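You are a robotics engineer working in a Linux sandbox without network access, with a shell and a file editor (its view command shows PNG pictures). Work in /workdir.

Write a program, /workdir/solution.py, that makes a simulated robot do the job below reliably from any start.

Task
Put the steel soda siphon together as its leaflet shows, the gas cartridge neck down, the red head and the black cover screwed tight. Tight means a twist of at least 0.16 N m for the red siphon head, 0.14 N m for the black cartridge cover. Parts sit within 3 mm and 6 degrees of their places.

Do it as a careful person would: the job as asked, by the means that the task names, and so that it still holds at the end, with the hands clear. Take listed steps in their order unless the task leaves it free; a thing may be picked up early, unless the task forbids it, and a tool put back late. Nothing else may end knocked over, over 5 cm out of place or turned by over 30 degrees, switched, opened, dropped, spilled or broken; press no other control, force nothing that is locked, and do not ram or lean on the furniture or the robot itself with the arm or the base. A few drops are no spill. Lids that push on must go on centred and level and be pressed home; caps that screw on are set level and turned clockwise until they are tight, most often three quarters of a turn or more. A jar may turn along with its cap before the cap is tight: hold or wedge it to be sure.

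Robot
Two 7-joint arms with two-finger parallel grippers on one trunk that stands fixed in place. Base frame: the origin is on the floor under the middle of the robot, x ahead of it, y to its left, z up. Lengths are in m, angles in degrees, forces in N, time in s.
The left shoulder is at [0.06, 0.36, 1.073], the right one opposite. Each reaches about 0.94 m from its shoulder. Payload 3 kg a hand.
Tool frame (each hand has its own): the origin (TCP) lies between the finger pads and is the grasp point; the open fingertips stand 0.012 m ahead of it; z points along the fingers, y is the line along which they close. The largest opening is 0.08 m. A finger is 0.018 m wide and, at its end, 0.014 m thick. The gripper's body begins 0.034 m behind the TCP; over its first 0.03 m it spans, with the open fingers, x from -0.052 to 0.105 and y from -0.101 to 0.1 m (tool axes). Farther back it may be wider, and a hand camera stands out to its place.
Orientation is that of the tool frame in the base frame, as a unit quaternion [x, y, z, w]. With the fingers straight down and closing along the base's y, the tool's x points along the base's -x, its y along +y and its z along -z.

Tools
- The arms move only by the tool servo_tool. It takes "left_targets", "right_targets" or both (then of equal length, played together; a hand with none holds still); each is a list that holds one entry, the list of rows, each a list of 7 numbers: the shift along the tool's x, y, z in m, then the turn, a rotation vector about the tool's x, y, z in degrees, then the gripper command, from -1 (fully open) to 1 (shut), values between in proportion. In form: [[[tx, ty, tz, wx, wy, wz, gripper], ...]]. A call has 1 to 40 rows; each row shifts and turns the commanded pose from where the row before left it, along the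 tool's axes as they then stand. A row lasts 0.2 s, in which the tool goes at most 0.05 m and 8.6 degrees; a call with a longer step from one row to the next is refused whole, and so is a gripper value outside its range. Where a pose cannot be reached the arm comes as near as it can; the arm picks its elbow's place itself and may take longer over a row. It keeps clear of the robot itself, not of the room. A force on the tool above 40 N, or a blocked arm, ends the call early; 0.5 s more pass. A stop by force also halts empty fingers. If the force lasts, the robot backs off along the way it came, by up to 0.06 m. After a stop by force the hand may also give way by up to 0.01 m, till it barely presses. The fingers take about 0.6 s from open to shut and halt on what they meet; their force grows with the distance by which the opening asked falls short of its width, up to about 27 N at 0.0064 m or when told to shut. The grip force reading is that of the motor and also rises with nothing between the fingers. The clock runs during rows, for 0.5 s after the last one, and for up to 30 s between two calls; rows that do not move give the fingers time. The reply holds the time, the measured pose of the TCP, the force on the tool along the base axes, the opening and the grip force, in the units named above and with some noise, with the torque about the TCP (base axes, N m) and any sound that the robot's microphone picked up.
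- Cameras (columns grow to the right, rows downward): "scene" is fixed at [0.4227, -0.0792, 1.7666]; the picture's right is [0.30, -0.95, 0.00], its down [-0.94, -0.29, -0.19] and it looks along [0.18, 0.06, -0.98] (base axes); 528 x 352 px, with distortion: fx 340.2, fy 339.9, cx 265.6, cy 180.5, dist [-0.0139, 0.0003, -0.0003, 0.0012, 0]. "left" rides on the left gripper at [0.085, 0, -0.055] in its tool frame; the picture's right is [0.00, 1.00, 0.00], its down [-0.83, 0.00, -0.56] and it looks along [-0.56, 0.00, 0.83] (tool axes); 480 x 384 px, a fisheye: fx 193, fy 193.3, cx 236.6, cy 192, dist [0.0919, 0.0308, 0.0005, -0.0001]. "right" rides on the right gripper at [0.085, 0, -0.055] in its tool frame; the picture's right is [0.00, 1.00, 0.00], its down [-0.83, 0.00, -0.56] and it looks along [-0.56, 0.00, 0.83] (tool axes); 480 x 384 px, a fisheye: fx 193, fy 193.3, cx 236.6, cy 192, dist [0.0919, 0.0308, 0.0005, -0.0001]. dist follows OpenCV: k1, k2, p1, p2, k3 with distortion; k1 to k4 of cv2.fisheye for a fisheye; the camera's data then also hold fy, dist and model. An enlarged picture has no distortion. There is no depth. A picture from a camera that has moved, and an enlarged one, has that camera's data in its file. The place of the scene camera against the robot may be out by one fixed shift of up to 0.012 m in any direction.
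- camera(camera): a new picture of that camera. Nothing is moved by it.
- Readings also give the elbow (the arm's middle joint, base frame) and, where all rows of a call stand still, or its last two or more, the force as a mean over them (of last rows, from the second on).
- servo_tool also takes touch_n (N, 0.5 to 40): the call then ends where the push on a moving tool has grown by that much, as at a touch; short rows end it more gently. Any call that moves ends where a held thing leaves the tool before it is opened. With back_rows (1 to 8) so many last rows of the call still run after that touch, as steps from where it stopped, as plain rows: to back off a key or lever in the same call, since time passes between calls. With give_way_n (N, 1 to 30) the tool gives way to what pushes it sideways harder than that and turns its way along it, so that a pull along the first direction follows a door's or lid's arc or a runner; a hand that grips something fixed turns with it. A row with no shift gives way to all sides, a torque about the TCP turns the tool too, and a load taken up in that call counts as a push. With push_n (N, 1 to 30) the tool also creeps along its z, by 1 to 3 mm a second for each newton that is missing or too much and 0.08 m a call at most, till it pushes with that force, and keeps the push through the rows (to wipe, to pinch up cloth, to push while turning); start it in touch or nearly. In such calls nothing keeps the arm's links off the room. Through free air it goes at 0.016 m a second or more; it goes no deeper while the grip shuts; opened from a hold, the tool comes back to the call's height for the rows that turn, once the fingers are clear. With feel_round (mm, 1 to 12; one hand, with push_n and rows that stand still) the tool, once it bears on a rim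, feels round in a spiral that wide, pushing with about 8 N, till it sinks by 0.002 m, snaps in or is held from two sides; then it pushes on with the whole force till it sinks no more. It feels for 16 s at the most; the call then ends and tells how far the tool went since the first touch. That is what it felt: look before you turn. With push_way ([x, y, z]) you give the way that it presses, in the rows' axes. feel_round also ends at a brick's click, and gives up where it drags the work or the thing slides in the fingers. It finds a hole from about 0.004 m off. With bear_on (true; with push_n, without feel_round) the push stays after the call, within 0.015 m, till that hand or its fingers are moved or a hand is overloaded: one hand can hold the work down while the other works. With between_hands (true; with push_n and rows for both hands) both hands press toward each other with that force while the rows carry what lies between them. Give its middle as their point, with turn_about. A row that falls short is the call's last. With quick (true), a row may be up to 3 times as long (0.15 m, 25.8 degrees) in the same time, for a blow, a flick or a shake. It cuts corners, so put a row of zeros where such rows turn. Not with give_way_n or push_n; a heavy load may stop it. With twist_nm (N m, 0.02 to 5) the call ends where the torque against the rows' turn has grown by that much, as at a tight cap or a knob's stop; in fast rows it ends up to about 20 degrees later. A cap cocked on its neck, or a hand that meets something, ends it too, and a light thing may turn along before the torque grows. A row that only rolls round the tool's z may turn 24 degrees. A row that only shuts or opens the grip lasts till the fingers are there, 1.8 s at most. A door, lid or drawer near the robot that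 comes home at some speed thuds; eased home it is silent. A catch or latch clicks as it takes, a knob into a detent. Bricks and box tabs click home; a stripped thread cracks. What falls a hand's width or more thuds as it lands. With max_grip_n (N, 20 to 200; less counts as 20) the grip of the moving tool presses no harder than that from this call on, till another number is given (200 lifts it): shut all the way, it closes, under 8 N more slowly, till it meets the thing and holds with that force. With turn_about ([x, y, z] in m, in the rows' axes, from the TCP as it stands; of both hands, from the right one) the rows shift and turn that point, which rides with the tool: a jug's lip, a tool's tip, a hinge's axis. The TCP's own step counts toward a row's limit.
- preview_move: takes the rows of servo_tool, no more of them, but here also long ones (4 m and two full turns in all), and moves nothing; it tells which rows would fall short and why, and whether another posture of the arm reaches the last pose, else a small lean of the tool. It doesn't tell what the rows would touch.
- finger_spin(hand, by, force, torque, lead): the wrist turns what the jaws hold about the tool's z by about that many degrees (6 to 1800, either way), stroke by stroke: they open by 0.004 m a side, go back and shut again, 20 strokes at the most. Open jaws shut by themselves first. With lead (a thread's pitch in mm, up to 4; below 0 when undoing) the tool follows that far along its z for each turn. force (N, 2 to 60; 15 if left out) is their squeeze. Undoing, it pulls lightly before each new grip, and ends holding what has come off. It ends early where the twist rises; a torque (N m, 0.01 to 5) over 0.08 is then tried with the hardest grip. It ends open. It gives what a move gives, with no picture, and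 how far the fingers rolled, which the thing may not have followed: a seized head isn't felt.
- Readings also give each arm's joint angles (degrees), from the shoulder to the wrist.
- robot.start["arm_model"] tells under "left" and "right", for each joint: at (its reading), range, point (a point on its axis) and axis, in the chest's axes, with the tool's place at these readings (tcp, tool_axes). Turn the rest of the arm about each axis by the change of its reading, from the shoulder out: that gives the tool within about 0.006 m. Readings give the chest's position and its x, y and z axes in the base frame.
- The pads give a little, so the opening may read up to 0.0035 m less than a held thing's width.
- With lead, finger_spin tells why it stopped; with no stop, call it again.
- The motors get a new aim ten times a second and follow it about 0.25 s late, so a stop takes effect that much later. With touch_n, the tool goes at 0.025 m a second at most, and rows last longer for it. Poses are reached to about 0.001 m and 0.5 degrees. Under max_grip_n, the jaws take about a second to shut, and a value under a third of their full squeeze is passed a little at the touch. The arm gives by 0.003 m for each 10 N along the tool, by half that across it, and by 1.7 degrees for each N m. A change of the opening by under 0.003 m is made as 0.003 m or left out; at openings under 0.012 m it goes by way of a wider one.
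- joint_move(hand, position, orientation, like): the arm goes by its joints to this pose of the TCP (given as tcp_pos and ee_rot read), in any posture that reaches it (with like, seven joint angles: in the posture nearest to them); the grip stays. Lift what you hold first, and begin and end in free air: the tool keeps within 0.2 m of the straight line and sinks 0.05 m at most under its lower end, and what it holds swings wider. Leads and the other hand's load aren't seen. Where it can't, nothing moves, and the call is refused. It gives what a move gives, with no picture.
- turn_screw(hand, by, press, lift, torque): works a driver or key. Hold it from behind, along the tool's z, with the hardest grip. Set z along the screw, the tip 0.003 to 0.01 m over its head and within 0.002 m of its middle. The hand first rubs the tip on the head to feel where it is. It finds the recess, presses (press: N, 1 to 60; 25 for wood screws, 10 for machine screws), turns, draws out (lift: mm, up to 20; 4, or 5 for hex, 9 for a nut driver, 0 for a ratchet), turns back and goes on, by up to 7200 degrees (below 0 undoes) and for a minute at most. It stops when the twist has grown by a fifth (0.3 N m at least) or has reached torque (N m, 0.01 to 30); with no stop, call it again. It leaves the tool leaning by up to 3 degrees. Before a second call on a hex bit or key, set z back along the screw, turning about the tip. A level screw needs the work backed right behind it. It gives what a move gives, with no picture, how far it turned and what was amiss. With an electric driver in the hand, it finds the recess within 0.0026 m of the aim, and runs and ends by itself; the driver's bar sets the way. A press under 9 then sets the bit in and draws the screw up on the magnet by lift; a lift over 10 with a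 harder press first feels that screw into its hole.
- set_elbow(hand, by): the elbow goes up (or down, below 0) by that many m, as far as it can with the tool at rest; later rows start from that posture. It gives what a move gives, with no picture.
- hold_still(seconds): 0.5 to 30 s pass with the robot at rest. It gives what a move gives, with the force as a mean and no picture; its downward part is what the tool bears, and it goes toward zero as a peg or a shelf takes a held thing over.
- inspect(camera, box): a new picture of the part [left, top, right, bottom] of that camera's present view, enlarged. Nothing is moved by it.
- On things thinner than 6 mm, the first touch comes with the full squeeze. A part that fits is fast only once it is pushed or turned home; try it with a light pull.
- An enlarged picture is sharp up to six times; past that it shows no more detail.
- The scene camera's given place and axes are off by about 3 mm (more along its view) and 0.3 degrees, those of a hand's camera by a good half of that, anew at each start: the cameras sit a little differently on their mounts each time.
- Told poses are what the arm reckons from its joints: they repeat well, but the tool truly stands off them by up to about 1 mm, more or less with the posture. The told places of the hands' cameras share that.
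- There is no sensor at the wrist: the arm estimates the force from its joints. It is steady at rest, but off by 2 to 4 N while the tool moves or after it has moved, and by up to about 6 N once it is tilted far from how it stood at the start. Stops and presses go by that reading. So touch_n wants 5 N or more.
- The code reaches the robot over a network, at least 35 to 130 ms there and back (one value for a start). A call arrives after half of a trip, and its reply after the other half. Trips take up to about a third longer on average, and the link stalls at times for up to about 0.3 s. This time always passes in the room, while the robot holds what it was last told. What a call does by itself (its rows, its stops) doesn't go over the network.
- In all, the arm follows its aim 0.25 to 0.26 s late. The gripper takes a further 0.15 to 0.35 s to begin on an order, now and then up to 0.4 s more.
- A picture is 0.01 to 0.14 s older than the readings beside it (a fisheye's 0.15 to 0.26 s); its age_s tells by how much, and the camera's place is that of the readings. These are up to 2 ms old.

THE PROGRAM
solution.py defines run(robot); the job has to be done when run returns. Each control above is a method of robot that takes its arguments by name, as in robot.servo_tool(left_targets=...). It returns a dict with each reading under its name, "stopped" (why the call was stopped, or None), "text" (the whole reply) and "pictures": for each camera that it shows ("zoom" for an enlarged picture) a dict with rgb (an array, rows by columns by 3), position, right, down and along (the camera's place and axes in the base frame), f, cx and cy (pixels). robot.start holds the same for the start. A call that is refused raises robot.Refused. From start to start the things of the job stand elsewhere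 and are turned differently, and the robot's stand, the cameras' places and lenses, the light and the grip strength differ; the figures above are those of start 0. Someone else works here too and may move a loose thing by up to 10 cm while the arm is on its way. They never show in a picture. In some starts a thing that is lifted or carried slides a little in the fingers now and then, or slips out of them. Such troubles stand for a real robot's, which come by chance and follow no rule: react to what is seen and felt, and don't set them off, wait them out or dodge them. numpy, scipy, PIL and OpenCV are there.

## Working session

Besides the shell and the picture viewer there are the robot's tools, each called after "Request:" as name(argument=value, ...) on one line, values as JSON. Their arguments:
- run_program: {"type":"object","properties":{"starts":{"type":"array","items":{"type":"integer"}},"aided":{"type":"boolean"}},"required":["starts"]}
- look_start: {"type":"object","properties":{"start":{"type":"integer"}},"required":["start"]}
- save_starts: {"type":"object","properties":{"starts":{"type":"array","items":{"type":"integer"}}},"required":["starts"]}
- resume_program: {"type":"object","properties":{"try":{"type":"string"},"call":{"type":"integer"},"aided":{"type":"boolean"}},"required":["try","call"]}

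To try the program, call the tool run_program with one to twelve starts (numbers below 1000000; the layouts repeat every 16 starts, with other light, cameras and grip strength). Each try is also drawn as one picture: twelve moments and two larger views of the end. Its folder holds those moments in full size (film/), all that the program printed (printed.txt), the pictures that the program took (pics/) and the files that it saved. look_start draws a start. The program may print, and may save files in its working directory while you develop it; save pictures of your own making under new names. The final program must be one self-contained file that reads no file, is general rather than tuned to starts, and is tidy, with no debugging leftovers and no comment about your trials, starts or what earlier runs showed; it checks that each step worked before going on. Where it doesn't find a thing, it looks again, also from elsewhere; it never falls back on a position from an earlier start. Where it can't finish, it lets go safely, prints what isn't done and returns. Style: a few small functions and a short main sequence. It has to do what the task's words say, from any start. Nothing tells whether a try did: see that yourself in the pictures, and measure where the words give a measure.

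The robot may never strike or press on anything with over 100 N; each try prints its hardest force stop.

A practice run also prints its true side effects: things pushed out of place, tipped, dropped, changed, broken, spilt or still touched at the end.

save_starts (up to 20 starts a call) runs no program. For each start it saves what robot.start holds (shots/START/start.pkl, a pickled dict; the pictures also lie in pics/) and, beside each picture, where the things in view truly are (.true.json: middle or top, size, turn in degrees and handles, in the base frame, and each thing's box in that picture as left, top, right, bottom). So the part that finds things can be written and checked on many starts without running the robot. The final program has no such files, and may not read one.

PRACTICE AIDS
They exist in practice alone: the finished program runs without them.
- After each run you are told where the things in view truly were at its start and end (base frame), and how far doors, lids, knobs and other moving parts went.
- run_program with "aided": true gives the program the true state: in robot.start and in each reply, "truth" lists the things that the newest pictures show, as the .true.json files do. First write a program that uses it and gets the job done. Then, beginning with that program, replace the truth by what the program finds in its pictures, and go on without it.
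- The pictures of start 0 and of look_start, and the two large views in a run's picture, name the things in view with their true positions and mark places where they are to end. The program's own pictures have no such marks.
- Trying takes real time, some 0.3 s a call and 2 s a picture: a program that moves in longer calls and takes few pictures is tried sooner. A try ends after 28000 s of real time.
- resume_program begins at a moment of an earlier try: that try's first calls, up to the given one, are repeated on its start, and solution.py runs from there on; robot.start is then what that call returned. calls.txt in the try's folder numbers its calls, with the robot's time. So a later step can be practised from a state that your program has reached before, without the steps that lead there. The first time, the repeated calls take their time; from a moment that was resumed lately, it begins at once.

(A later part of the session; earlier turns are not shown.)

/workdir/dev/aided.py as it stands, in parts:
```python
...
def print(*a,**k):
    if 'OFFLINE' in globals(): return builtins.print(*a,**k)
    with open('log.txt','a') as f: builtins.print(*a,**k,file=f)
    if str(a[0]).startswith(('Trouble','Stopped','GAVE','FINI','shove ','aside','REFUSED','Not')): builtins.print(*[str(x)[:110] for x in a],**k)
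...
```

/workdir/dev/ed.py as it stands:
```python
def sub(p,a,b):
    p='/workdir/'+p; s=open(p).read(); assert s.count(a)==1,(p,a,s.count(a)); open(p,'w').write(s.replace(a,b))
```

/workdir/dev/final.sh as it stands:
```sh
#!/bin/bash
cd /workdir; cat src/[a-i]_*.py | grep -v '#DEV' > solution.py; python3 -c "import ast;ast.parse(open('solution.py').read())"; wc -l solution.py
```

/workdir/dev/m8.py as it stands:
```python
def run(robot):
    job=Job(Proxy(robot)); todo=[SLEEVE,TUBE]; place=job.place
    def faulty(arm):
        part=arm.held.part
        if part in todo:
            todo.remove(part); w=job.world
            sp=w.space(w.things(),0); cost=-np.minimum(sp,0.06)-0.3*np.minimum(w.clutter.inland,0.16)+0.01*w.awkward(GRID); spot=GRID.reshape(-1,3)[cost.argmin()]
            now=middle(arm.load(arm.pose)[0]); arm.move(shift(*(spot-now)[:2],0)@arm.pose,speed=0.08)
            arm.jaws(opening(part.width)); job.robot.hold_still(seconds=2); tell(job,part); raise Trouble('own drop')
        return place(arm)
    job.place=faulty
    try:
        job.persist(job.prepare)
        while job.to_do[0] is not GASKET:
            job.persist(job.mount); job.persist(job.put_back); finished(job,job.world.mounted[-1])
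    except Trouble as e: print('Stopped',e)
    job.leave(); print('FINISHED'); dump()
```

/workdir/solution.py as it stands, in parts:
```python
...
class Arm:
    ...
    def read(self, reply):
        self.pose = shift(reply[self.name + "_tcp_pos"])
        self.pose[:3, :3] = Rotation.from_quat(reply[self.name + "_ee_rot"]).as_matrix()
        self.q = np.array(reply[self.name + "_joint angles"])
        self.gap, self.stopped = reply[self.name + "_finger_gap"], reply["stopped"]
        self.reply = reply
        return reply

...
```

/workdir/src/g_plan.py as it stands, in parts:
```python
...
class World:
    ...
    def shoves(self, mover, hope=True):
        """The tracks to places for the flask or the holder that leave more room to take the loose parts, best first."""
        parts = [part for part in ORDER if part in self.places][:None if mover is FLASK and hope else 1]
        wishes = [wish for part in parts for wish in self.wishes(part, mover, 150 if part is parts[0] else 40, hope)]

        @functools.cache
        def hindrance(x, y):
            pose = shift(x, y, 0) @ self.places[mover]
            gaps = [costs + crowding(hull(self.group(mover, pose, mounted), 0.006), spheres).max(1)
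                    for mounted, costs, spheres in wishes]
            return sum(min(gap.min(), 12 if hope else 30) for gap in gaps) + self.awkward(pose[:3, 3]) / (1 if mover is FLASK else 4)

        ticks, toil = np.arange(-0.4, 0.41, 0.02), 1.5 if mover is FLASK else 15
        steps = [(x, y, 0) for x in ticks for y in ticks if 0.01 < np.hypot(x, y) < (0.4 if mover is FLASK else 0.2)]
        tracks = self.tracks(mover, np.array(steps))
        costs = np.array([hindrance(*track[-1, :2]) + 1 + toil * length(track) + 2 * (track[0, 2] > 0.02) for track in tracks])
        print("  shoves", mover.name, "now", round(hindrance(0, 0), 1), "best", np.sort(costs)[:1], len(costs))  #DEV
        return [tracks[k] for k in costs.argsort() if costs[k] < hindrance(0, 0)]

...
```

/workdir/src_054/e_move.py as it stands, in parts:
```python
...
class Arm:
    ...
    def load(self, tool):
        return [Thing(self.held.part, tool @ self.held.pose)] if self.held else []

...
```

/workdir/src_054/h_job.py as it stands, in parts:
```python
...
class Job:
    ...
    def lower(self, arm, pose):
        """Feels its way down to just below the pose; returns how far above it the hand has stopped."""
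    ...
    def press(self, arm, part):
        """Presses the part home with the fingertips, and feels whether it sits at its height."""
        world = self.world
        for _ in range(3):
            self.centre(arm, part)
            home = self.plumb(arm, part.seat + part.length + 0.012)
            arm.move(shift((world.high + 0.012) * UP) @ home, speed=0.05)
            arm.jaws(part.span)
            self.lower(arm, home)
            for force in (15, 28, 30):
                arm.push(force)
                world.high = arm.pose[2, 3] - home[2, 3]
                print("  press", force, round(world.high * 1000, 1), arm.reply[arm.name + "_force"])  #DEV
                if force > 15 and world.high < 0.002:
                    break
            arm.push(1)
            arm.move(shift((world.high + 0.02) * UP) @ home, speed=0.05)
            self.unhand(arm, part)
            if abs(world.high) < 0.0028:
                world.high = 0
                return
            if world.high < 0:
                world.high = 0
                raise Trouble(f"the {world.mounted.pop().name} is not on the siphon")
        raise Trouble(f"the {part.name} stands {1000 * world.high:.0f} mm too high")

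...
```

Request:
run_program(starts=[96,101,102,103,108,110], aided=true)

```text
start 96: the program ran to its end; ended at 402 s after 333 calls; force stops 1, the hardest at 40 N; side effects: none; picture: runs/056_start96/film.png
truly, at the start (base frame, m): steel siphon flask middle [0.619, -0.069, 0.822], turned 106.0 degrees; white level sleeve middle [0.736, 0.046, 0.864], turned -88.0 degrees; blue riser tube middle [0.792, 0.048, 0.824], turned -88.0 degrees; siphon gasket middle [0.758, -0.229, 0.744], turned 133.0 degrees; brass gas valve middle [0.541, -0.176, 0.756], turned 177.0 degrees; gas cartridge middle [0.618, 0.142, 0.773], turned -106.0 degrees; red siphon head middle [0.788, -0.126, 0.76], turned 85.0 degrees; black cartridge cover middle [0.538, -0.056, 0.756], turned -92.0 degrees; empanada middle [0.597, 0.275, 0.759], turned -86.0 degrees; empanada middle [0.68, 0.275, 0.759], turned -93.0 degrees; baking tray middle [0.675, 0.275, 0.745], turned -90.0 degrees; empanada middle [0.763, 0.275, 0.759], turned -88.0 degrees; tube holder middle [0.764, 0.047, 0.81], turned -88.0 degrees; empanada box inner wall middle [0.675, 0.393, 0.741], turned to 0.0 degrees (shut 90.0, open 0.0); empanada box wall top middle [0.675, 0.418, 0.741], turned to -0.0 degrees (shut 90.0, open 0.0); empanada box left front ear middle [0.546, 0.442, 0.741], turned to -0.0 degrees (shut 90.0, open 0.0)
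truly, at the end (base frame, m): steel siphon flask middle [0.64, 0.011, 0.822], turned 106.0 degrees; white level sleeve middle [0.64, 0.011, 0.889], turned -74.0 degrees; blue riser tube middle [0.64, 0.011, 0.858], turned -103.0 degrees; siphon gasket middle [0.758, -0.229, 0.744], turned 133.0 degrees; brass gas valve middle [0.541, -0.176, 0.756], turned 177.0 degrees; gas cartridge middle [0.618, 0.142, 0.773], turned -106.0 degrees; red siphon head middle [0.788, -0.126, 0.76], turned 85.0 degrees; black cartridge cover middle [0.538, -0.056, 0.756], turned -92.0 degrees; empanada box left front ear middle [0.546, 0.442, 0.741], turned to -0.0 degrees (shut 90.0, open 0.0); empanada box left side middle [0.546, 0.543, 0.741], turned to 0.0 degrees (shut 90.0, open 0.0)
truly, parts that move: empanada box inner wall turns from 90 (shut) to 0 (open) degrees: 0 at the start, 0 to 0 on the way, 0 at the end; empanada box wall top turns from 90 (shut) to 0 (open) degrees: -0 at the start, -0 to -0 on the way, -0 at the end; empanada box left front ear turns from 90 (shut) to 0 (open) degrees: -0 at the start, -0 to -0 on the way, -0 at the end; empanada box left side turns from 90 (shut) to 0 (open) degrees: 0 at the start, 0 to 0 on the way, 0 at the end; empanada box front wall turns from 90 (shut) to 0 (open) degrees: -0 at the start, -0 to -0 on the way, -0 at the end
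Trouble: own drop
Trouble: own drop
FINISHED

start 101: the program ran to its end; ended at 395 s after 321 calls; force stops 0; side effects: none; picture: runs/056_start101/film.png
truly, at the start (base frame, m): steel siphon flask middle [0.745, 0.031, 0.822], turned -160.0 degrees; white level sleeve middle [0.777, 0.173, 0.864], turned -77.0 degrees; blue riser tube middle [0.831, 0.186, 0.824], turned -77.0 degrees; siphon gasket middle [0.771, -0.084, 0.744], turned 113.0 degrees; brass gas valve middle [0.723, -0.128, 0.756], turned -162.0 degrees; gas cartridge middle [0.81, -0.149, 0.773], turned -111.0 degrees; red siphon head middle [0.664, 0.147, 0.76], turned 174.0 degrees; black cartridge cover middle [0.839, 0.017, 0.756], turned -95.0 degrees; empanada middle [0.647, 0.375, 0.759], turned -86.0 degrees; empanada middle [0.73, 0.375, 0.759], turned -93.0 degrees; baking tray middle [0.725, 0.375, 0.745], turned -90.0 degrees; tube holder middle [0.804, 0.179, 0.81], turned -77.0 degrees; empanada middle [0.813, 0.375, 0.759], turned -88.0 degrees; empanada box inner wall middle [0.725, 0.493, 0.741], turned to 0.0 degrees (shut 90.0, open 0.0); empanada box left front ear middle [0.596, 0.542, 0.741], turned to -0.0 degrees (shut 90.0, open 0.0); empanada box wall top middle [0.725, 0.518, 0.741], turned to -0.0 degrees (shut 90.0, open 0.0)
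truly, at the end (base frame, m): steel siphon flask middle [0.663, 0.05, 0.822], turned -160.0 degrees; white level sleeve middle [0.664, 0.049, 0.889], turned -137.0 degrees; blue riser tube middle [0.664, 0.05, 0.858], turned -18.0 degrees; siphon gasket middle [0.771, -0.084, 0.744], turned 113.0 degrees; brass gas valve middle [0.723, -0.128, 0.756], turned -162.0 degrees; gas cartridge middle [0.81, -0.149, 0.773], turned -111.0 degrees; red siphon head middle [0.664, 0.147, 0.76], turned 174.0 degrees; black cartridge cover middle [0.832, 0.017, 0.756], turned 175.0 degrees; empanada box left front ear middle [0.596, 0.542, 0.741], turned to -0.0 degrees (shut 90.0, open 0.0); empanada middle [0.647, 0.375, 0.759], turned -86.0 degrees
truly, parts that move: empanada box inner wall turns from 90 (shut) to 0 (open) degrees: 0 at the start, 0 to 0 on the way, 0 at the end; empanada box left front ear turns from 90 (shut) to 0 (open) degrees: -0 at the start, -0 to -0 on the way, -0 at the end; empanada box wall top turns from 90 (shut) to 0 (open) degrees: -0 at the start, -0 to -0 on the way, -0 at the end
Trouble: own drop
Trouble: own drop
FINISHED

start 102: the program ran to its end; ended at 400 s after 309 calls; force stops 0; side effects: none; picture: runs/056_start102/film.png
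truly, at the start (base frame, m): steel siphon flask middle [0.58, 0.02, 0.822], turned -88.0 degrees; white level sleeve middle [0.715, 0.217, 0.864], turned -106.0 degrees; blue riser tube middle [0.769, 0.202, 0.824], turned -106.0 degrees; siphon gasket middle [0.724, 0.066, 0.744], turned -24.0 degrees; brass gas valve middle [0.709, -0.065, 0.756], turned -19.0 degrees; gas cartridge middle [0.663, 0.075, 0.773], turned 44.0 degrees; red siphon head middle [0.594, 0.141, 0.76], turned -82.0 degrees; black cartridge cover middle [0.601, 0.242, 0.756], turned 12.0 degrees; empanada middle [0.597, 0.375, 0.759], turned -86.0 degrees; empanada middle [0.68, 0.375, 0.759], turned -93.0 degrees; baking tray middle [0.675, 0.375, 0.745], turned -90.0 degrees; tube holder middle [0.742, 0.209, 0.81], turned -106.0 degrees; empanada middle [0.763, 0.375, 0.759], turned -88.0 degrees; empanada box inner wall middle [0.675, 0.493, 0.741], turned to 0.0 degrees (shut 90.0, open 0.0); empanada box left front ear middle [0.546, 0.542, 0.741], turned to -0.0 degrees (shut 90.0, open 0.0); empanada box wall top middle [0.675, 0.518, 0.741], turned to -0.0 degrees (shut 90.0, open 0.0)
truly, at the end (base frame, m): steel siphon flask middle [0.56, -0.08, 0.822], turned -90.0 degrees; white level sleeve middle [0.561, -0.079, 0.889], turned -110.0 degrees; blue riser tube middle [0.562, -0.08, 0.858], turned -84.0 degrees; siphon gasket middle [0.724, 0.066, 0.744], turned -24.0 degrees; brass gas valve middle [0.709, -0.065, 0.756], turned -19.0 degrees; gas cartridge middle [0.663, 0.075, 0.773], turned 44.0 degrees; red siphon head middle [0.594, 0.141, 0.76], turned -82.0 degrees; black cartridge cover middle [0.601, 0.242, 0.756], turned 12.0 degrees; empanada middle [0.597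, 0.375, 0.759], turned -86.0 degrees; empanada box left front ear middle [0.546, 0.542, 0.741], turned to -0.0 degrees (shut 90.0, open 0.0)
truly, parts that move: empanada box inner wall turns from 90 (shut) to 0 (open) degrees: 0 at the start, 0 to 0 on the way, 0 at the end; empanada box left front ear turns from 90 (shut) to 0 (open) degrees: -0 at the start, -0 to -0 on the way, -0 at the end; empanada box wall top turns from 90 (shut) to 0 (open) degrees: -0 at the start, -0 to -0 on the way, -0 at the end; empanada box front wall turns from 90 (shut) to 0 (open) degrees: -0 at the start, -0 to -0 on the way, -0 at the end
Trouble: own drop
Trouble: own drop
FINISHED

start 103: the program ran to its end; ended at 472 s after 345 calls; force stops 0; side effects: none; picture: runs/056_start103/film.png
truly, at the start (base frame, m): steel siphon flask middle [0.688, -0.073, 0.822], turned 82.0 degrees; white level sleeve middle [0.637, 0.112, 0.864], turned -94.0 degrees; blue riser tube middle [0.692, 0.108, 0.824], turned -94.0 degrees; siphon gasket middle [0.608, -0.209, 0.744], turned 41.0 degrees; brass gas valve middle [0.832, -0.033, 0.756], turned -166.0 degrees; gas cartridge middle [0.734, -0.248, 0.773], turned -114.0 degrees; red siphon head middle [0.542, 0.059, 0.76], turned -83.0 degrees; black cartridge cover middle [0.823, -0.123, 0.756], turned 144.0 degrees; empanada middle [0.647, 0.275, 0.759], turned -86.0 degrees; tube holder middle [0.664, 0.11, 0.81], turned -94.0 degrees; cartridge holder middle [0.705, -0.165, 0.753], turned -90.0 degrees; empanada middle [0.73, 0.275, 0.759], turned -93.0 degrees; empanada box left front ear middle [0.596, 0.442, 0.741], turned to -0.0 degrees (shut 90.0, open 0.0); baking tray middle [0.725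, 0.275, 0.745], turned -90.0 degrees; empanada box inner wall middle [0.725, 0.393, 0.741], turned to 0.0 degrees (shut 90.0, open 0.0); empanada box wall top middle [0.725, 0.418, 0.741], turned to -0.0 degrees (shut 90.0, open 0.0)
truly, at the end (base frame, m): steel siphon flask middle [0.648, 0.007, 0.822], turned 82.0 degrees; white level sleeve middle [0.647, 0.007, 0.889], turned -110.0 degrees; blue riser tube middle [0.647, 0.006, 0.858], turned 21.0 degrees; siphon gasket middle [0.608, -0.209, 0.744], turned 41.0 degrees; brass gas valve middle [0.832, -0.033, 0.756], turned -166.0 degrees; gas cartridge middle [0.734, -0.248, 0.773], turned -114.0 degrees; red siphon head middle [0.542, 0.059, 0.76], turned -83.0 degrees; black cartridge cover middle [0.823, -0.123, 0.756], turned 144.0 degrees; empanada box left front ear middle [0.596, 0.442, 0.741], turned to -0.0 degrees (shut 90.0, open 0.0); empanada box left side middle [0.596, 0.543, 0.741], turned to 0.0 degrees (shut 90.0, open 0.0)
truly, parts that move: empanada box left front ear turns from 90 (shut) to 0 (open) degrees: -0 at the start, -0 to -0 on the way, -0 at the end; empanada box inner wall turns from 90 (shut) to 0 (open) degrees: 0 at the start, 0 to 0 on the way, 0 at the end; empanada box wall top turns from 90 (shut) to 0 (open) degrees: -0 at the start, -0 to -0 on the way, -0 at the end; empanada box left side turns from 90 (shut) to 0 (open) degrees: 0 at the start, 0 to 0 on the way, 0 at the end; empanada box front wall turns from 90 (shut) to 0 (open) degrees: -0 at the start, -0 to -0 on the way, -0 at the end
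Trouble: own drop
Trouble: own drop
aside blue riser tube right -105 0.007 7.17
FINISHED

start 108: the program ran to its end; ended at 421 s after 320 calls; force stops 0; side effects: none; picture: runs/056_start108/film.png
truly, at the start (base frame, m): steel siphon flask middle [0.743, 0.061, 0.822], turned -160.0 degrees; white level sleeve middle [0.788, 0.173, 0.864], turned -83.0 degrees; blue riser tube middle [0.843, 0.179, 0.824], turned -83.0 degrees; siphon gasket middle [0.867, -0.095, 0.744], turned 17.0 degrees; brass gas valve middle [0.769, -0.033, 0.756], turned 107.0 degrees; gas cartridge middle [0.561, -0.068, 0.773], turned 39.0 degrees; red siphon head middle [0.603, 0.242, 0.76], turned 98.0 degrees; black cartridge cover middle [0.643, 0.117, 0.756], turned 102.0 degrees; cartridge holder middle [0.705, -0.065, 0.753], turned -90.0 degrees; empanada middle [0.647, 0.375, 0.759], turned -86.0 degrees; empanada middle [0.73, 0.375, 0.759], turned -93.0 degrees; baking tray middle [0.725, 0.375, 0.745], turned -90.0 degrees; empanada box left front ear middle [0.596, 0.542, 0.741], turned to -0.0 degrees (shut 90.0, open 0.0); empanada box inner wall middle [0.725, 0.493, 0.741], turned to 0.0 degrees (shut 90.0, open 0.0); empanada box wall top middle [0.725, 0.518, 0.741], turned to -0.0 degrees (shut 90.0, open 0.0); empanada middle [0.813, 0.375, 0.759], turned -88.0 degrees
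truly, at the end (base frame, m): steel siphon flask middle [0.744, 0.061, 0.822], turned -160.0 degrees; white level sleeve middle [0.744, 0.062, 0.889], turned -82.0 degrees; blue riser tube middle [0.744, 0.062, 0.858], turned -126.0 degrees; siphon gasket middle [0.867, -0.095, 0.744], turned 17.0 degrees; brass gas valve middle [0.769, -0.033, 0.756], turned 107.0 degrees; gas cartridge middle [0.561, -0.068, 0.773], turned 39.0 degrees; red siphon head middle [0.603, 0.242, 0.76], turned 98.0 degrees; black cartridge cover middle [0.643, 0.117, 0.756], turned 102.0 degrees; empanada box left front ear middle [0.596, 0.542, 0.741], turned to -0.0 degrees (shut 90.0, open 0.0); empanada middle [0.647, 0.375, 0.759], turned -86.0 degrees
truly, parts that move: empanada box left front ear turns from 90 (shut) to 0 (open) degrees: -0 at the start, -0 to -0 on the way, -0 at the end; empanada box inner wall turns from 90 (shut) to 0 (open) degrees: 0 at the start, 0 to 0 on the way, 0 at the end; empanada box wall top turns from 90 (shut) to 0 (open) degrees: -0 at the start, -0 to -0 on the way, -0 at the end; empanada box front wall turns from 90 (shut) to 0 (open) degrees: -0 at the start, -0 to -0 on the way, -0 at the end
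Trouble: own drop
Trouble: own drop
aside blue riser tube right 105 0.007 5.61
FINISHED

start 110: the program ran to its end; ended at 526 s after 384 calls; force stops 0; side effects: none; picture: runs/056_start110/film.png
truly, at the start (base frame, m): steel siphon flask middle [0.682, -0.035, 0.822], turned -97.0 degrees; white level sleeve middle [0.692, 0.083, 0.864], turned -80.0 degrees; blue riser tube middle [0.748, 0.093, 0.824], turned -80.0 degrees; siphon gasket middle [0.568, -0.15, 0.744], turned -159.0 degrees; brass gas valve middle [0.725, -0.212, 0.756], turned 66.0 degrees; gas cartridge middle [0.67, 0.179, 0.773], turned 8.0 degrees; red siphon head middle [0.524, 0.1, 0.76], turned -17.0 degrees; black cartridge cover middle [0.761, -0.135, 0.756], turned -132.0 degrees; empanada middle [0.597, 0.275, 0.759], turned -86.0 degrees; empanada middle [0.68, 0.275, 0.759], turned -93.0 degrees; baking tray middle [0.675, 0.275, 0.745], turned -90.0 degrees; tube holder middle [0.72, 0.088, 0.81], turned -80.0 degrees; empanada box left front ear middle [0.546, 0.442, 0.741], turned to -0.0 degrees (shut 90.0, open 0.0); cartridge holder middle [0.655, -0.165, 0.753], turned -90.0 degrees; empanada middle [0.763, 0.275, 0.759], turned -88.0 degrees; empanada box inner wall middle [0.675, 0.393, 0.741], turned to 0.0 degrees (shut 90.0, open 0.0)
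truly, at the end (base frame, m): steel siphon flask middle [0.722, -0.015, 0.822], turned -97.0 degrees; white level sleeve middle [0.722, -0.015, 0.889], turned 38.0 degrees; blue riser tube middle [0.722, -0.015, 0.858], turned 67.0 degrees; siphon gasket middle [0.568, -0.15, 0.744], turned -159.0 degrees; brass gas valve middle [0.725, -0.212, 0.756], turned 66.0 degrees; gas cartridge middle [0.67, 0.179, 0.773], turned 8.0 degrees; red siphon head middle [0.524, 0.1, 0.76], turned -17.0 degrees; black cartridge cover middle [0.761, -0.135, 0.756], turned -132.0 degrees; empanada box left front ear middle [0.546, 0.442, 0.741], turned to -0.0 degrees (shut 90.0, open 0.0); empanada box left side middle [0.546, 0.543, 0.741], turned to 0.0 degrees (shut 90.0, open 0.0)
truly, parts that move: empanada box left front ear turns from 90 (shut) to 0 (open) degrees: -0 at the start, -0 to -0 on the way, -0 at the end; empanada box inner wall turns from 90 (shut) to 0 (open) degrees: 0 at the start, 0 to 0 on the way, 0 at the end; empanada box wall top turns from 90 (shut) to 0 (open) degrees: -0 at the start, -0 to -0 on the way, -0 at the end; empanada box front wall turns from 90 (shut) to 0 (open) degrees: -0 at the start, -0 to -0 on the way, -0 at the end; empanada box left side turns from 90 (shut) to 0 (open) degrees: 0 at the start, 0 to 0 on the way, 0 at the end
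Trouble: own drop
aside white sleeve right 150 0.0295 0.52
Trouble: own drop
FINISHED
```

```bash
cd /workdir; for f in runs/04[78]*/log.txt runs/05[0346]*/log.txt; do grep -H -B4 -A4 "^STOP.*\(force\|block\)" $f | cut -c6-190; done | head -60
```

```text
050_start77/log.txt-  set at 0.3 [-0.41  0.11] True
050_start77/log.txt-@set white sleeve call 105
050_start77/log.txt-  top 0.72 [-0.19  0.29  0.02] 0.2
050_start77/log.txt-  press 15 0.5 [-0.6, 2.0, 10.0]
050_start77/log.txt:STOP 115 servo_tool stopped in row 4 (left hand): the force on the tool passed its limit at 40 N (the readings are from after the stop); the commanded pose is now th
050_start77/log.txt-  press 28 1.3 [1.1, 0.8, -0.2]
050_start77/log.txt-   TRUE flask [0.596, -0.123, 0.822] yaw 90.0 tilt 0; sleeve [0.596, -0.124, 0.889] yaw -126.0 tilt 0;
050_start77/log.txt-@done white sleeve call 120
050_start77/log.txt-fetch blue riser tube left lean 15 1.76
050_start84/log.txt-  load [0.8  0.79 0.79 0.79 0.79 0.79 0.8 ] 0.1 [ 0.04  0.01 -0.02]
050_start84/log.txt-  set at -1.1 [ 0.01 -0.19] True
050_start84/log.txt-@set white sleeve call 98
050_start84/log.txt-  top 0.77 [-0.   -0.5  -0.89] 0.4
050_start84/log.txt:STOP 107 servo_tool stopped in row 4 (right hand): the force on the tool passed its limit at 40 N (the readings are from after the stop); the commanded pose is now t
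050_start84/log.txt-  press 15 -1.0 [0.5, 1.1, 3.6]
050_start84/log.txt-  press 28 -0.9 [-7.9, -3.4, 27.7]
050_start84/log.txt-   TRUE flask [0.698, -0.114, 0.822] yaw -93.0 tilt 0; sleeve [0.698, -0.115, 0.889] yaw -63.0 tilt 0;
050_start84/log.txt-@done white sleeve call 113
056_start96/log.txt-@set white sleeve call 200
056_start96/log.txt-  top 0.76 [ 0.36  0.76 -0.26] 0.2 
056_start96/log.txt-  press 15 -0.2 [-0.9, -0.8, 14.5]
056_start96/log.txt-  press 28 -0.2 [-5.5, -4.1, 28.3]
056_start96/log.txt:STOP 211 servo_tool stopped in row 3 (right hand): the force on the tool passed its limit at 40 N (the readings are from after the stop); the commanded pose is now t
056_start96/log.txt-   TRUE flask [0.64, 0.011, 0.822] yaw 106.0 tilt 0; sleeve [0.64, 0.012, 0.889] yaw -73.0 tilt 0;
056_start96/log.txt-@done white sleeve call 215
056_start96/log.txt-fetch blue riser tube left lean 15 1.76
056_start96/log.txt-  close 0.79 [-2.97 -0.42  0.  ]
```

```bash
cd /workdir; for f in runs/04[2-8]*/log.txt runs/05[034]*/log.txt; do awk -v f=$(basename $(dirname $f)) '/^fetch|^aside|^shove /{p=$0} /^STOP.*left the tool/{if(p~/^shove/) {print f, p, $3,$6,$7; n=1}} /^SURVEY/{if(n) print "   ",$0; n=0}' $f; done | cut -c1-170; python3 - <<'E'
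import glob,re,collections,numpy as np
D=collections.defaultdict(list)
for f in glob.glob('runs/04[78]*/log.txt')+glob.glob('runs/05[0346]*/log.txt'):
    p=None;h=None
    for l in open(f):
        if l.startswith('@set'): p=l.split(' call')[0][5:]
        if l.startswith('  press 15'): h=float(l.split()[2])
        if l.startswith('  press 28') and h is not None: D[p].append((h,float(l.split()[2]))); h=None
for p,v in D.items():
    v=np.array(v); print(p,len(v),'h15',np.percentile(v[:,0],[0,10,50,90,100]).round(1),'h28',np.percentile(v[:,1],[0,50,100]).round(1),'d max',(v[:,0]-v[:,1]).max().round(1))
E
```

```text
042_start57 shove flask right [-0.18 -0.02  0.  ] 0.054 0.13 servo_tool row 5
    SURVEY errors  flask 2/0 leeve 1/0  tube 1/0 asket 1/0 valve 1/0 ridge 1/0  head 2/0 cover 2/1 holder 4
043_start52 shove flask right 15 [-0.01  0.02  0.01] [-0.02  0.04  0.01] 0.09 servo_tool row 8
    SURVEY errors  flask 3/0 leeve 1/0  tube 3/0 asket 1/0 valve 1/0 ridge 1/0  head 3/0 cover 1/0 holder 1
054_start104 shove flask right 15 [-0.03  0.01  0.01] [-0.06  0.02  0.01] 0.1 servo_tool row 7
    SURVEY errors  flask 1/0 leeve 2/0  tube 1/0 asket 1/0 valve 2/0 ridge 2/0  head 2/0 cover 2/0 holder 1
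054_start98 shove flask left 0 [-0.07 -0.04  0.01] [-0.14 -0.08  0.01] 0.09 servo_tool row 12
    SURVEY errors  flask 2/0 leeve 1/0  tube 2/0 asket 2/0 valve 0/0 ridge 3/0  head 5/0 cover 1/0 holder 4
white sleeve 46 h15 [-1.  -0.4  0.1  0.6  1.3] h28 [-0.9  0.2  1.3] d max 0.4
blue riser tube 48 h15 [-8.3 -0.5  0.1  0.5  0.7] h28 [-8.4  0.2  0.8] d max 0.1
gasket 39 h15 [-0.4 -0.2  0.9  4.8  6.1] h28 [-1.1  0.1  1.1] d max 6.1
red head 38 h15 [-0.9  0.2  0.5  0.9  2.5] h28 [-0.9  0.5  2.4] d max 0.4
brass valve 38 h15 [-0.9 -0.   0.6  0.9  2.4] h28 [-1.   0.4  1.9] d max 0.5
gas cartridge 38 h15 [-0.5 -0.1  8.6 10.3 11. ] h28 [-1.6 -0.2  1.4] d max 11.0
black cover 37 h15 [-0.1  0.   0.6  1.   2.2] h28 [-0.2  0.5  2.2] d max 0.2
```

```bash
cd /workdir; python3 - <<'E'
import glob,re
for f in sorted(glob.glob('runs/04[78]*/log.txt')+glob.glob('runs/05[0346]*/log.txt')):
    L=[];T=[]
    for l in open(f):
        if l.startswith('  press 28') or l.startswith('  press 30'): L.append(float(l.split()[2]))
    if L and max(map(abs,L))>1.35: print(f,L)
E
grep -l "press 15 -8.3" runs/*/log.txt | while read f; do grep -B8 -A22 "press 15 -8.3" $f | cut -c1-150; done
```

```text
runs/048_start72/log.txt [0.0, 0.1, 0.1, 0.4, 0.3, -0.4, 2.2, 2.2]
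runs/048_start74/log.txt [0.3, 0.5, 0.5, 2.4, 2.3, 1.9, 1.4, 1.1]
runs/050_start86/log.txt [0.2, -0.0, -8.2, -8.4]
runs/050_start87/log.txt [-0.6, 0.5, -0.5, -0.8, -1.0, -1.6, 0.2]
  find gasket False [ 0.46 -0.17] 0.13
  find gasket False [ 0.46 -0.13] 0.15
  find gasket False [ 0.59 -0.2 ] 0.22
  find gasket False [ 0.75 -0.19] 0.15
  find gas cartridge False [0.66 0.07] 0.81
SURVEY errors  flask 2/0 valve 3/0 ridge 0/0  head 5/1 cover 2/0 holder 2
@survey4 call 408
  top 0.65 [-0.39  0.94 -8.26] 0.2
  press 15 -8.3 [-2.6, 0.9, 15.2]
  press 28 -8.4 [-4.7, 5.0, 28.2]
Trouble: the gasket is not on the siphon
  find flask False [ 0.56 -0.08] 0.75
  find red head True [0.63 0.14] 0.75
  find black cover True [0.56 0.23] 0.71
  find brass valve False [ 0.71 -0.07] 0.82
  find gasket False [ 0.74 -0.2 ] 0.2
  find gasket False [ 0.49 -0.2 ] 0.15
  find gasket False [ 1.12 -0.2 ] 0.24
  find gasket False [ 0.81 -0.2 ] 0.23
  find gas cartridge False [0.66 0.07] 0.74
SURVEY errors  flask 3/0 valve 3/0 ridge 2/0  head 3/0 cover 0/0 holder 2
@survey5 call 491
  top 0.29 [-2.58  1.62 -2.56] 0.5
  siphon 0.41 [ 1.76  1.02 -0.07]
  gap 0.0119 16.4
Trouble: the fingers did not close on the gasket
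  find flask False [ 0.56 -0.08] 0.68
  find red head True [0.63 0.14] 0.69
  find black cover True [0.56 0.23] 0.71
  find brass valve False [ 0.71 -0.07] 0.83
  find gasket False [ 0.67 -0.2 ] 0.15
```

```bash
cd /workdir; grep "press\|set at\|TRUE\|  top\|stroke" runs/048_start74/log.txt | sed -n 12,70p | cut -c1-150; python3 - <<'E'
import pickle,glob
for f in sorted(glob.glob('runs/05[034]*/states.pkl')):
    s=pickle.load(open(f,'rb'))['survey1']['start']; print(s['chest position'],end=' ')
E
```

```text
  top 0.86 [ 1.37 -0.78  0.37] 0.7
  press 15 3.0 [-0.1, 0.0, 13.2]
  press 28 0.5 [-5.7, 1.2, 29.0]
   TRUE flask [0.689, 0.19, 0.822] yaw -179.0 tilt 0; gasket [0.689, 0.189, 0.92] yaw 53.0 tilt 0;
  set at 9.1 [0.65 1.03] True
  top 0.62 [-0.19  1.93  0.11] 0.1
  stroke 246 3.0 -0.11 False
  top 0.6 [ 0.57  0.58 -1.66] 0.1
  stroke 246 2.3 0.01 False
  top 0.6 [ 0.68  0.79 -2.41] 0.0
  stroke 237 2.8 -0.14 False
  top 0.61 [ 1.15  1.31 -2.15] 0.1
  stroke 63 0.7 -0.01 True
  top 0.62 [ 0.46  0.82 -0.78] 0.1
  stroke 65 0.8 -0.05 True
  top 0.62 [ 0.93 -0.   -0.8 ] 0.2
  press 15 2.5 [-2.5, 1.1, 16.0]
  press 28 2.4 [-4.8, 2.3, 28.2]
  press 30 2.3 [-5.7, 1.6, 30.2]
   TRUE flask [0.692, 0.195, 0.822] yaw 176.0 tilt 0; d head [0.689, 0.195, 0.927] yaw -5.0 tilt 0;
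  set at 1.0 [0.44 0.09] True
  top 0.7 [0.3  0.67 1.53] 0.2
  press 15 2.4 [-1.6, -0.1, 14.9]
  press 28 1.9 [-4.4, 0.4, 27.5]
   TRUE flask [0.692, 0.195, 0.822] yaw 176.0 tilt 0;  valve [0.692, 0.194, 0.953] yaw 41.0 tilt 0;
  set at 16.0 [-0.28 -0.1 ] True
  top 0.63 [-0.69 -0.05 -0.04] 0.2
  press 15 11.0 [0.1, -0.8, 14.6]
  press 28 1.4 [0.9, -0.6, 27.0]
   TRUE flask [0.692, 0.195, 0.822] yaw 176.0 tilt 0; tridge [0.693, 0.194, 0.982] yaw 29.0 tilt 3;
  set at 6.5 [0.2 0.6] True
  top 0.61 [ 0.76  3.36 -0.69] 1.2
  stroke 251 2.2 0.13 False
  top 0.61 [-0.73 -2.14  0.67] 0.6
  stroke 251 2.8 -0.23 False
  top 0.62 [ 0.09  1.07 -2.44] 0.1
  stroke 258 2.5 -0.02 False
  top 0.64 [ 0.83  1.33 -1.12] 0.1
  stroke 258 1.9 -0.18 False
  top 0.57 [ 0.69 -0.12 -0.89] 0.4
  stroke 196 4.0 -0.06 True
  top 0.66 [ 0.39 -1.2  -1.76] 0.4
  stroke 4 2.0 0.05 True
  top 0.61 [ 1.54 -0.3   0.36] 0.6
  press 15 1.1 [-1.7, -2.2, 15.7]
  press 28 1.1 [-4.0, -0.1, 27.3]
   TRUE flask [0.695, 0.196, 0.822] yaw 158.0 tilt 0;  cover [0.695, 0.196, 0.984] yaw 66.0 tilt 0;
[0.0001, -0.0, 1.0729] [0.0001, 0.0001, 1.073] [0.0, 0.0001, 1.073] [0.0002, -0.0001, 1.0729] [0.0002, 0.0001, 1.0728] [0.0001, -0.0, 1.0731] [0.0002, -0.0, 1.0733] [-0.0001, 0.0001, 1.073] [0.0001, 0.0001, 1.0731] [-0.0, -0.0, 1.073] [0.0001, 0.0001, 1.073] [-0.0, 0.0001, 1.073] [-0.0, 0.0, 1.0731] [0.0002, -0.0002, 1.073] [-0.0001, -0.0, 1.0732] [-0.0, -0.0001, 1.0732] [-0.0002, -0.0002, 1.0729] [0.0001, -0.0001, 1.073] [-0.0001, 0.0, 1.0729] [-0.0, -0.0, 1.0731] [0.0002, 0.0001, 1.073] [0.0, 0.0, 1.073] [0.0, 0.0, 1.0729] [-0.0001, -0.0, 1.0729] [-0.0, -0.0, 1.073] [0.0002, -0.0, 1.073] 
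```

```bash
cd /workdir; python3 - <<'E'
import sys; sys.path.insert(0,'dev')
from ed import sub
p='src/h_job.py'
sub(p,'''            self.lower(arm, home)
            for force in (15, 28, 30):''','''            proud = self.lower(arm, home) > 0.0015
            for force in (15, 28, 30):''')
sub(p,"if force > 15 and world.high < 0.002:","if world.high < 0.002 and (force > 15 or not proud):")
sub('src/g_plan.py',"+ 2 * (track[0, 2] > 0.02)","+ 3 * (track[0, 2] > 0.02)")
E
grep -h -B3 "press 15" runs/054_start9[789]/log.txt | grep -A2 "set gasket\|set gas cart" | grep top | head; grep -h -A0 "set at" runs/05[034]*/log.txt | awk '{print $3}' | sort -n | awk '{a[NR]=$1} END{print a[1],a[int(NR/4)],a[int(NR/2)],a[NR]}'; dev/final.sh; awk 'length>130{print FILENAME": "FNR": "length}' solution.py | head -30; grep -n "DEV\|checkpoint\|surveyed\|backtrace\|finished(\|relyaw\|print(" solution.py; python3 -m pyflakes solution.py 2>&1 | head
```

```text
  top 0.79 [ 0.14 -1.05 -1.39] 0.6 
  top 0.59 [ 0.6  -0.03 -1.88] 0.1 
  top 0.9 [-1.82  0.95 -4.15] 1.2 
  top 0.63 [-0.19  0.88  1.05] 0.2 
  top 0.81 [ 0.29  0.09 -1.1 ] 0.5 
  top 0.68 [ 0.7  -0.74 -0.48] 0.3 
-2.9   15.1
1479 solution.py
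solution.py: 647: 132
solution.py: 736: 131
solution.py: 890: 133
solution.py: 964: 144
solution.py: 996: 133
1442:                print("Trouble:", last := trouble)
1463:                print(f"Not done: the {arm.name} hand is not clear ({trouble})")
1474:        print("Stopped:", trouble)
1477:        print(f"Not done: the {part.name} is not in its place")
1479:        print("Not done: the tube holder is not back in its place")
python3.13: No module named pyflakes
```

```bash
cd /workdir; awk 'length>125{print FNR": "$0}' solution.py; grep -n "#" solution.py | grep -v "# -----" | sed 's/^\([0-9]*\):.*#/\1 #/' | cut -c1-130 | head -50; python3 - <<'E'
import ast,re
src=open('solution.py').read(); t=ast.parse(src)
names=[n.name for n in ast.walk(t) if isinstance(n,(ast.FunctionDef,ast.ClassDef))]+[x.id for n in t.body if isinstance(n,ast.Assign) for g in n.targets for x in ast.walk(g) if isinstance(x,ast.Name)]
print('unused',[n for n in set(names) if len(re.findall(r'\b'+n+r'\b',src))<2])
print('longest',sorted([(n.end_lineno-n.lineno+1,n.name) for n in ast.walk(t) if isinstance(n,ast.FunctionDef)])[-8:], len([n for n in ast.walk(t) if isinstance(n,ast.FunctionDef)]))
for f in ast.walk(t):
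    if isinstance(f,ast.FunctionDef):
        st={x.id for x in ast.walk(f) if isinstance(x,ast.Name) and isinstance(x.ctx,ast.Store)}|{a.arg for a in f.args.args}; ld={x.id for x in ast.walk(f) if isinstance(x,ast.Name) and isinstance(x.ctx,ast.Load)}
        if st-ld-{'_','self'}: print(f.name,st-ld-{'_','self'})
print([a for a in set(re.findall(r'self\.(\w+)',src)) if len(re.findall(r'\.'+a+r'\b',src))<2 and a not in names])
E
```

```text
408:             (0, 0, .06), (0, .075, .062), (.06, .085, .048), (.12, .08, .048), (.18, .04, .068), (.25, 0, .072), (.32, 0, .075))]
475:             for via in ([a, b], [a, raised((a + b) / 2, 0.15), b], [a, np.append(self.REST[:6] - [0, 35, 0, 0, 0, 0], b[6]), b]):
638:         rim = GRID[tuple(cv2.findContours(np.uint8(self.table), cv2.RETR_EXTERNAL, cv2.CHAIN_APPROX_NONE)[0][0][:, 0, ::-1].T)]
647:             layers = [sample(np.dstack([(cv2.inRange(tints, *COLOURS[colour]) > 0) * mask, mask]), view.project(GRID + height * UP))
736:     found = [(200 * (depth - 0.0035) + 0.005 * max(lean - 30, 0) + 0.02 * (lean + 90) * (part is GASKET), grasp(part, lean, depth))
847:             found += [Visit(costs[k], arm, holds[k // len(poses)][1], ways[k], paths[k]) for k in np.flatnonzero(costs < np.inf)]
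890:         return next((pick for thing in things for pick in distinct(self.picks(thing)) if any(self.rests(pick.arm, pick.held))), None)
896:         lines = np.array([[0 * UP] + [top * UP] * 3] + [[0 * UP, low * UP, step + high * UP, step + top * UP] for step in steps
897:                                                         for low in top * np.array([0, 0.15, 0.3, 0.6]) for high in (low, top)])
964:             costs = np.minimum(blocked, 4 * (wanted is part) if hope else 30) + [pick.cost + 1.5 * (not mountable(pick.held)) for pick in picks]
996:             return sum(min(gap.min(), 12 if hope else 30) for gap in gaps) + self.awkward(pose[:3, 3]) / (1 if mover is FLASK else 4)
1001:         costs = np.array([hindrance(*track[-1, :2]) + 1 + toil * length(track) + 3 * (track[0, 2] > 0.02) for track in tracks])
1010:             way = [shift(point) @ pick.way[3] for point in passed] + [shift(*track[-1, :2], 0) @ pose for pose in pick.way[3::-1]]
1066:         paths, costs = arm.chain.follow(poses[:, None], arm.spheres(), [TOP, self.world.clutter, *arm.other.blocks(arm.other.q)])
67 # a part's pose in the tool's frame, and what the jaws then span
110 # its coloured stretches
111 # height of its lower end over the table, in the tube holder
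112 # height of its place over the flask's foot
113 # the fingers stay above this height on the part
114 # held so, it has to be let go this far over its place
115 # what the jaws then hold
116 # the opening with which the fingertips press on its top
117 # how far over its place it may rest before it is pressed or screwed home
118 # the twist that it is screwed on with
119 # (radius, height), anticlockwise round the section
175 # the spout and the lever
182 # the flask's colours once the head is on
220 # in the tool's frame
599 # the limits of brightness, warmth and redness, against those of the table
646 # the floor is grey, too
717 # how far before a grasp the hand stops to look
811 # the poses of the flask, the holder and the loose parts
812 # the parts on the flask
813 # how far the last of them still stands over its place
814 # how far the holder has been moved out of the way
815 # after a mishap, plans vary by this much cost
816 # till it is seen: all that may stand at the back
902 # straight up is known to be clear
969 # the holder has to be put back afterwards
1019 # ahead, ahead, aside
1020 # the force with which a part is pressed down while it is turned
1021 # a little more than the three turns that the head and the cover take
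1033 # how far the part that was set last has been turned
1035 # moving about
1060 # looking
1106 # it has not stayed on the siphon
1162 # taking and setting down
1272 # the leaflet's steps
1326 # unless the fingers find it there, it has fallen off
1408 # not on the table: it may have dropped into its place
1416 # trouble
unused []
longest [(18, 'wishes'), (21, 'follow'), (21, 'survey'), (23, 'place'), (23, 'route'), (24, 'edge_scan'), (24, 'press'), (32, 'fit')] 154
edges {'eye', 'spacing'}
calibrate {'support'}
put_down {'cost'}
stroke {'first'}
['reply']
```

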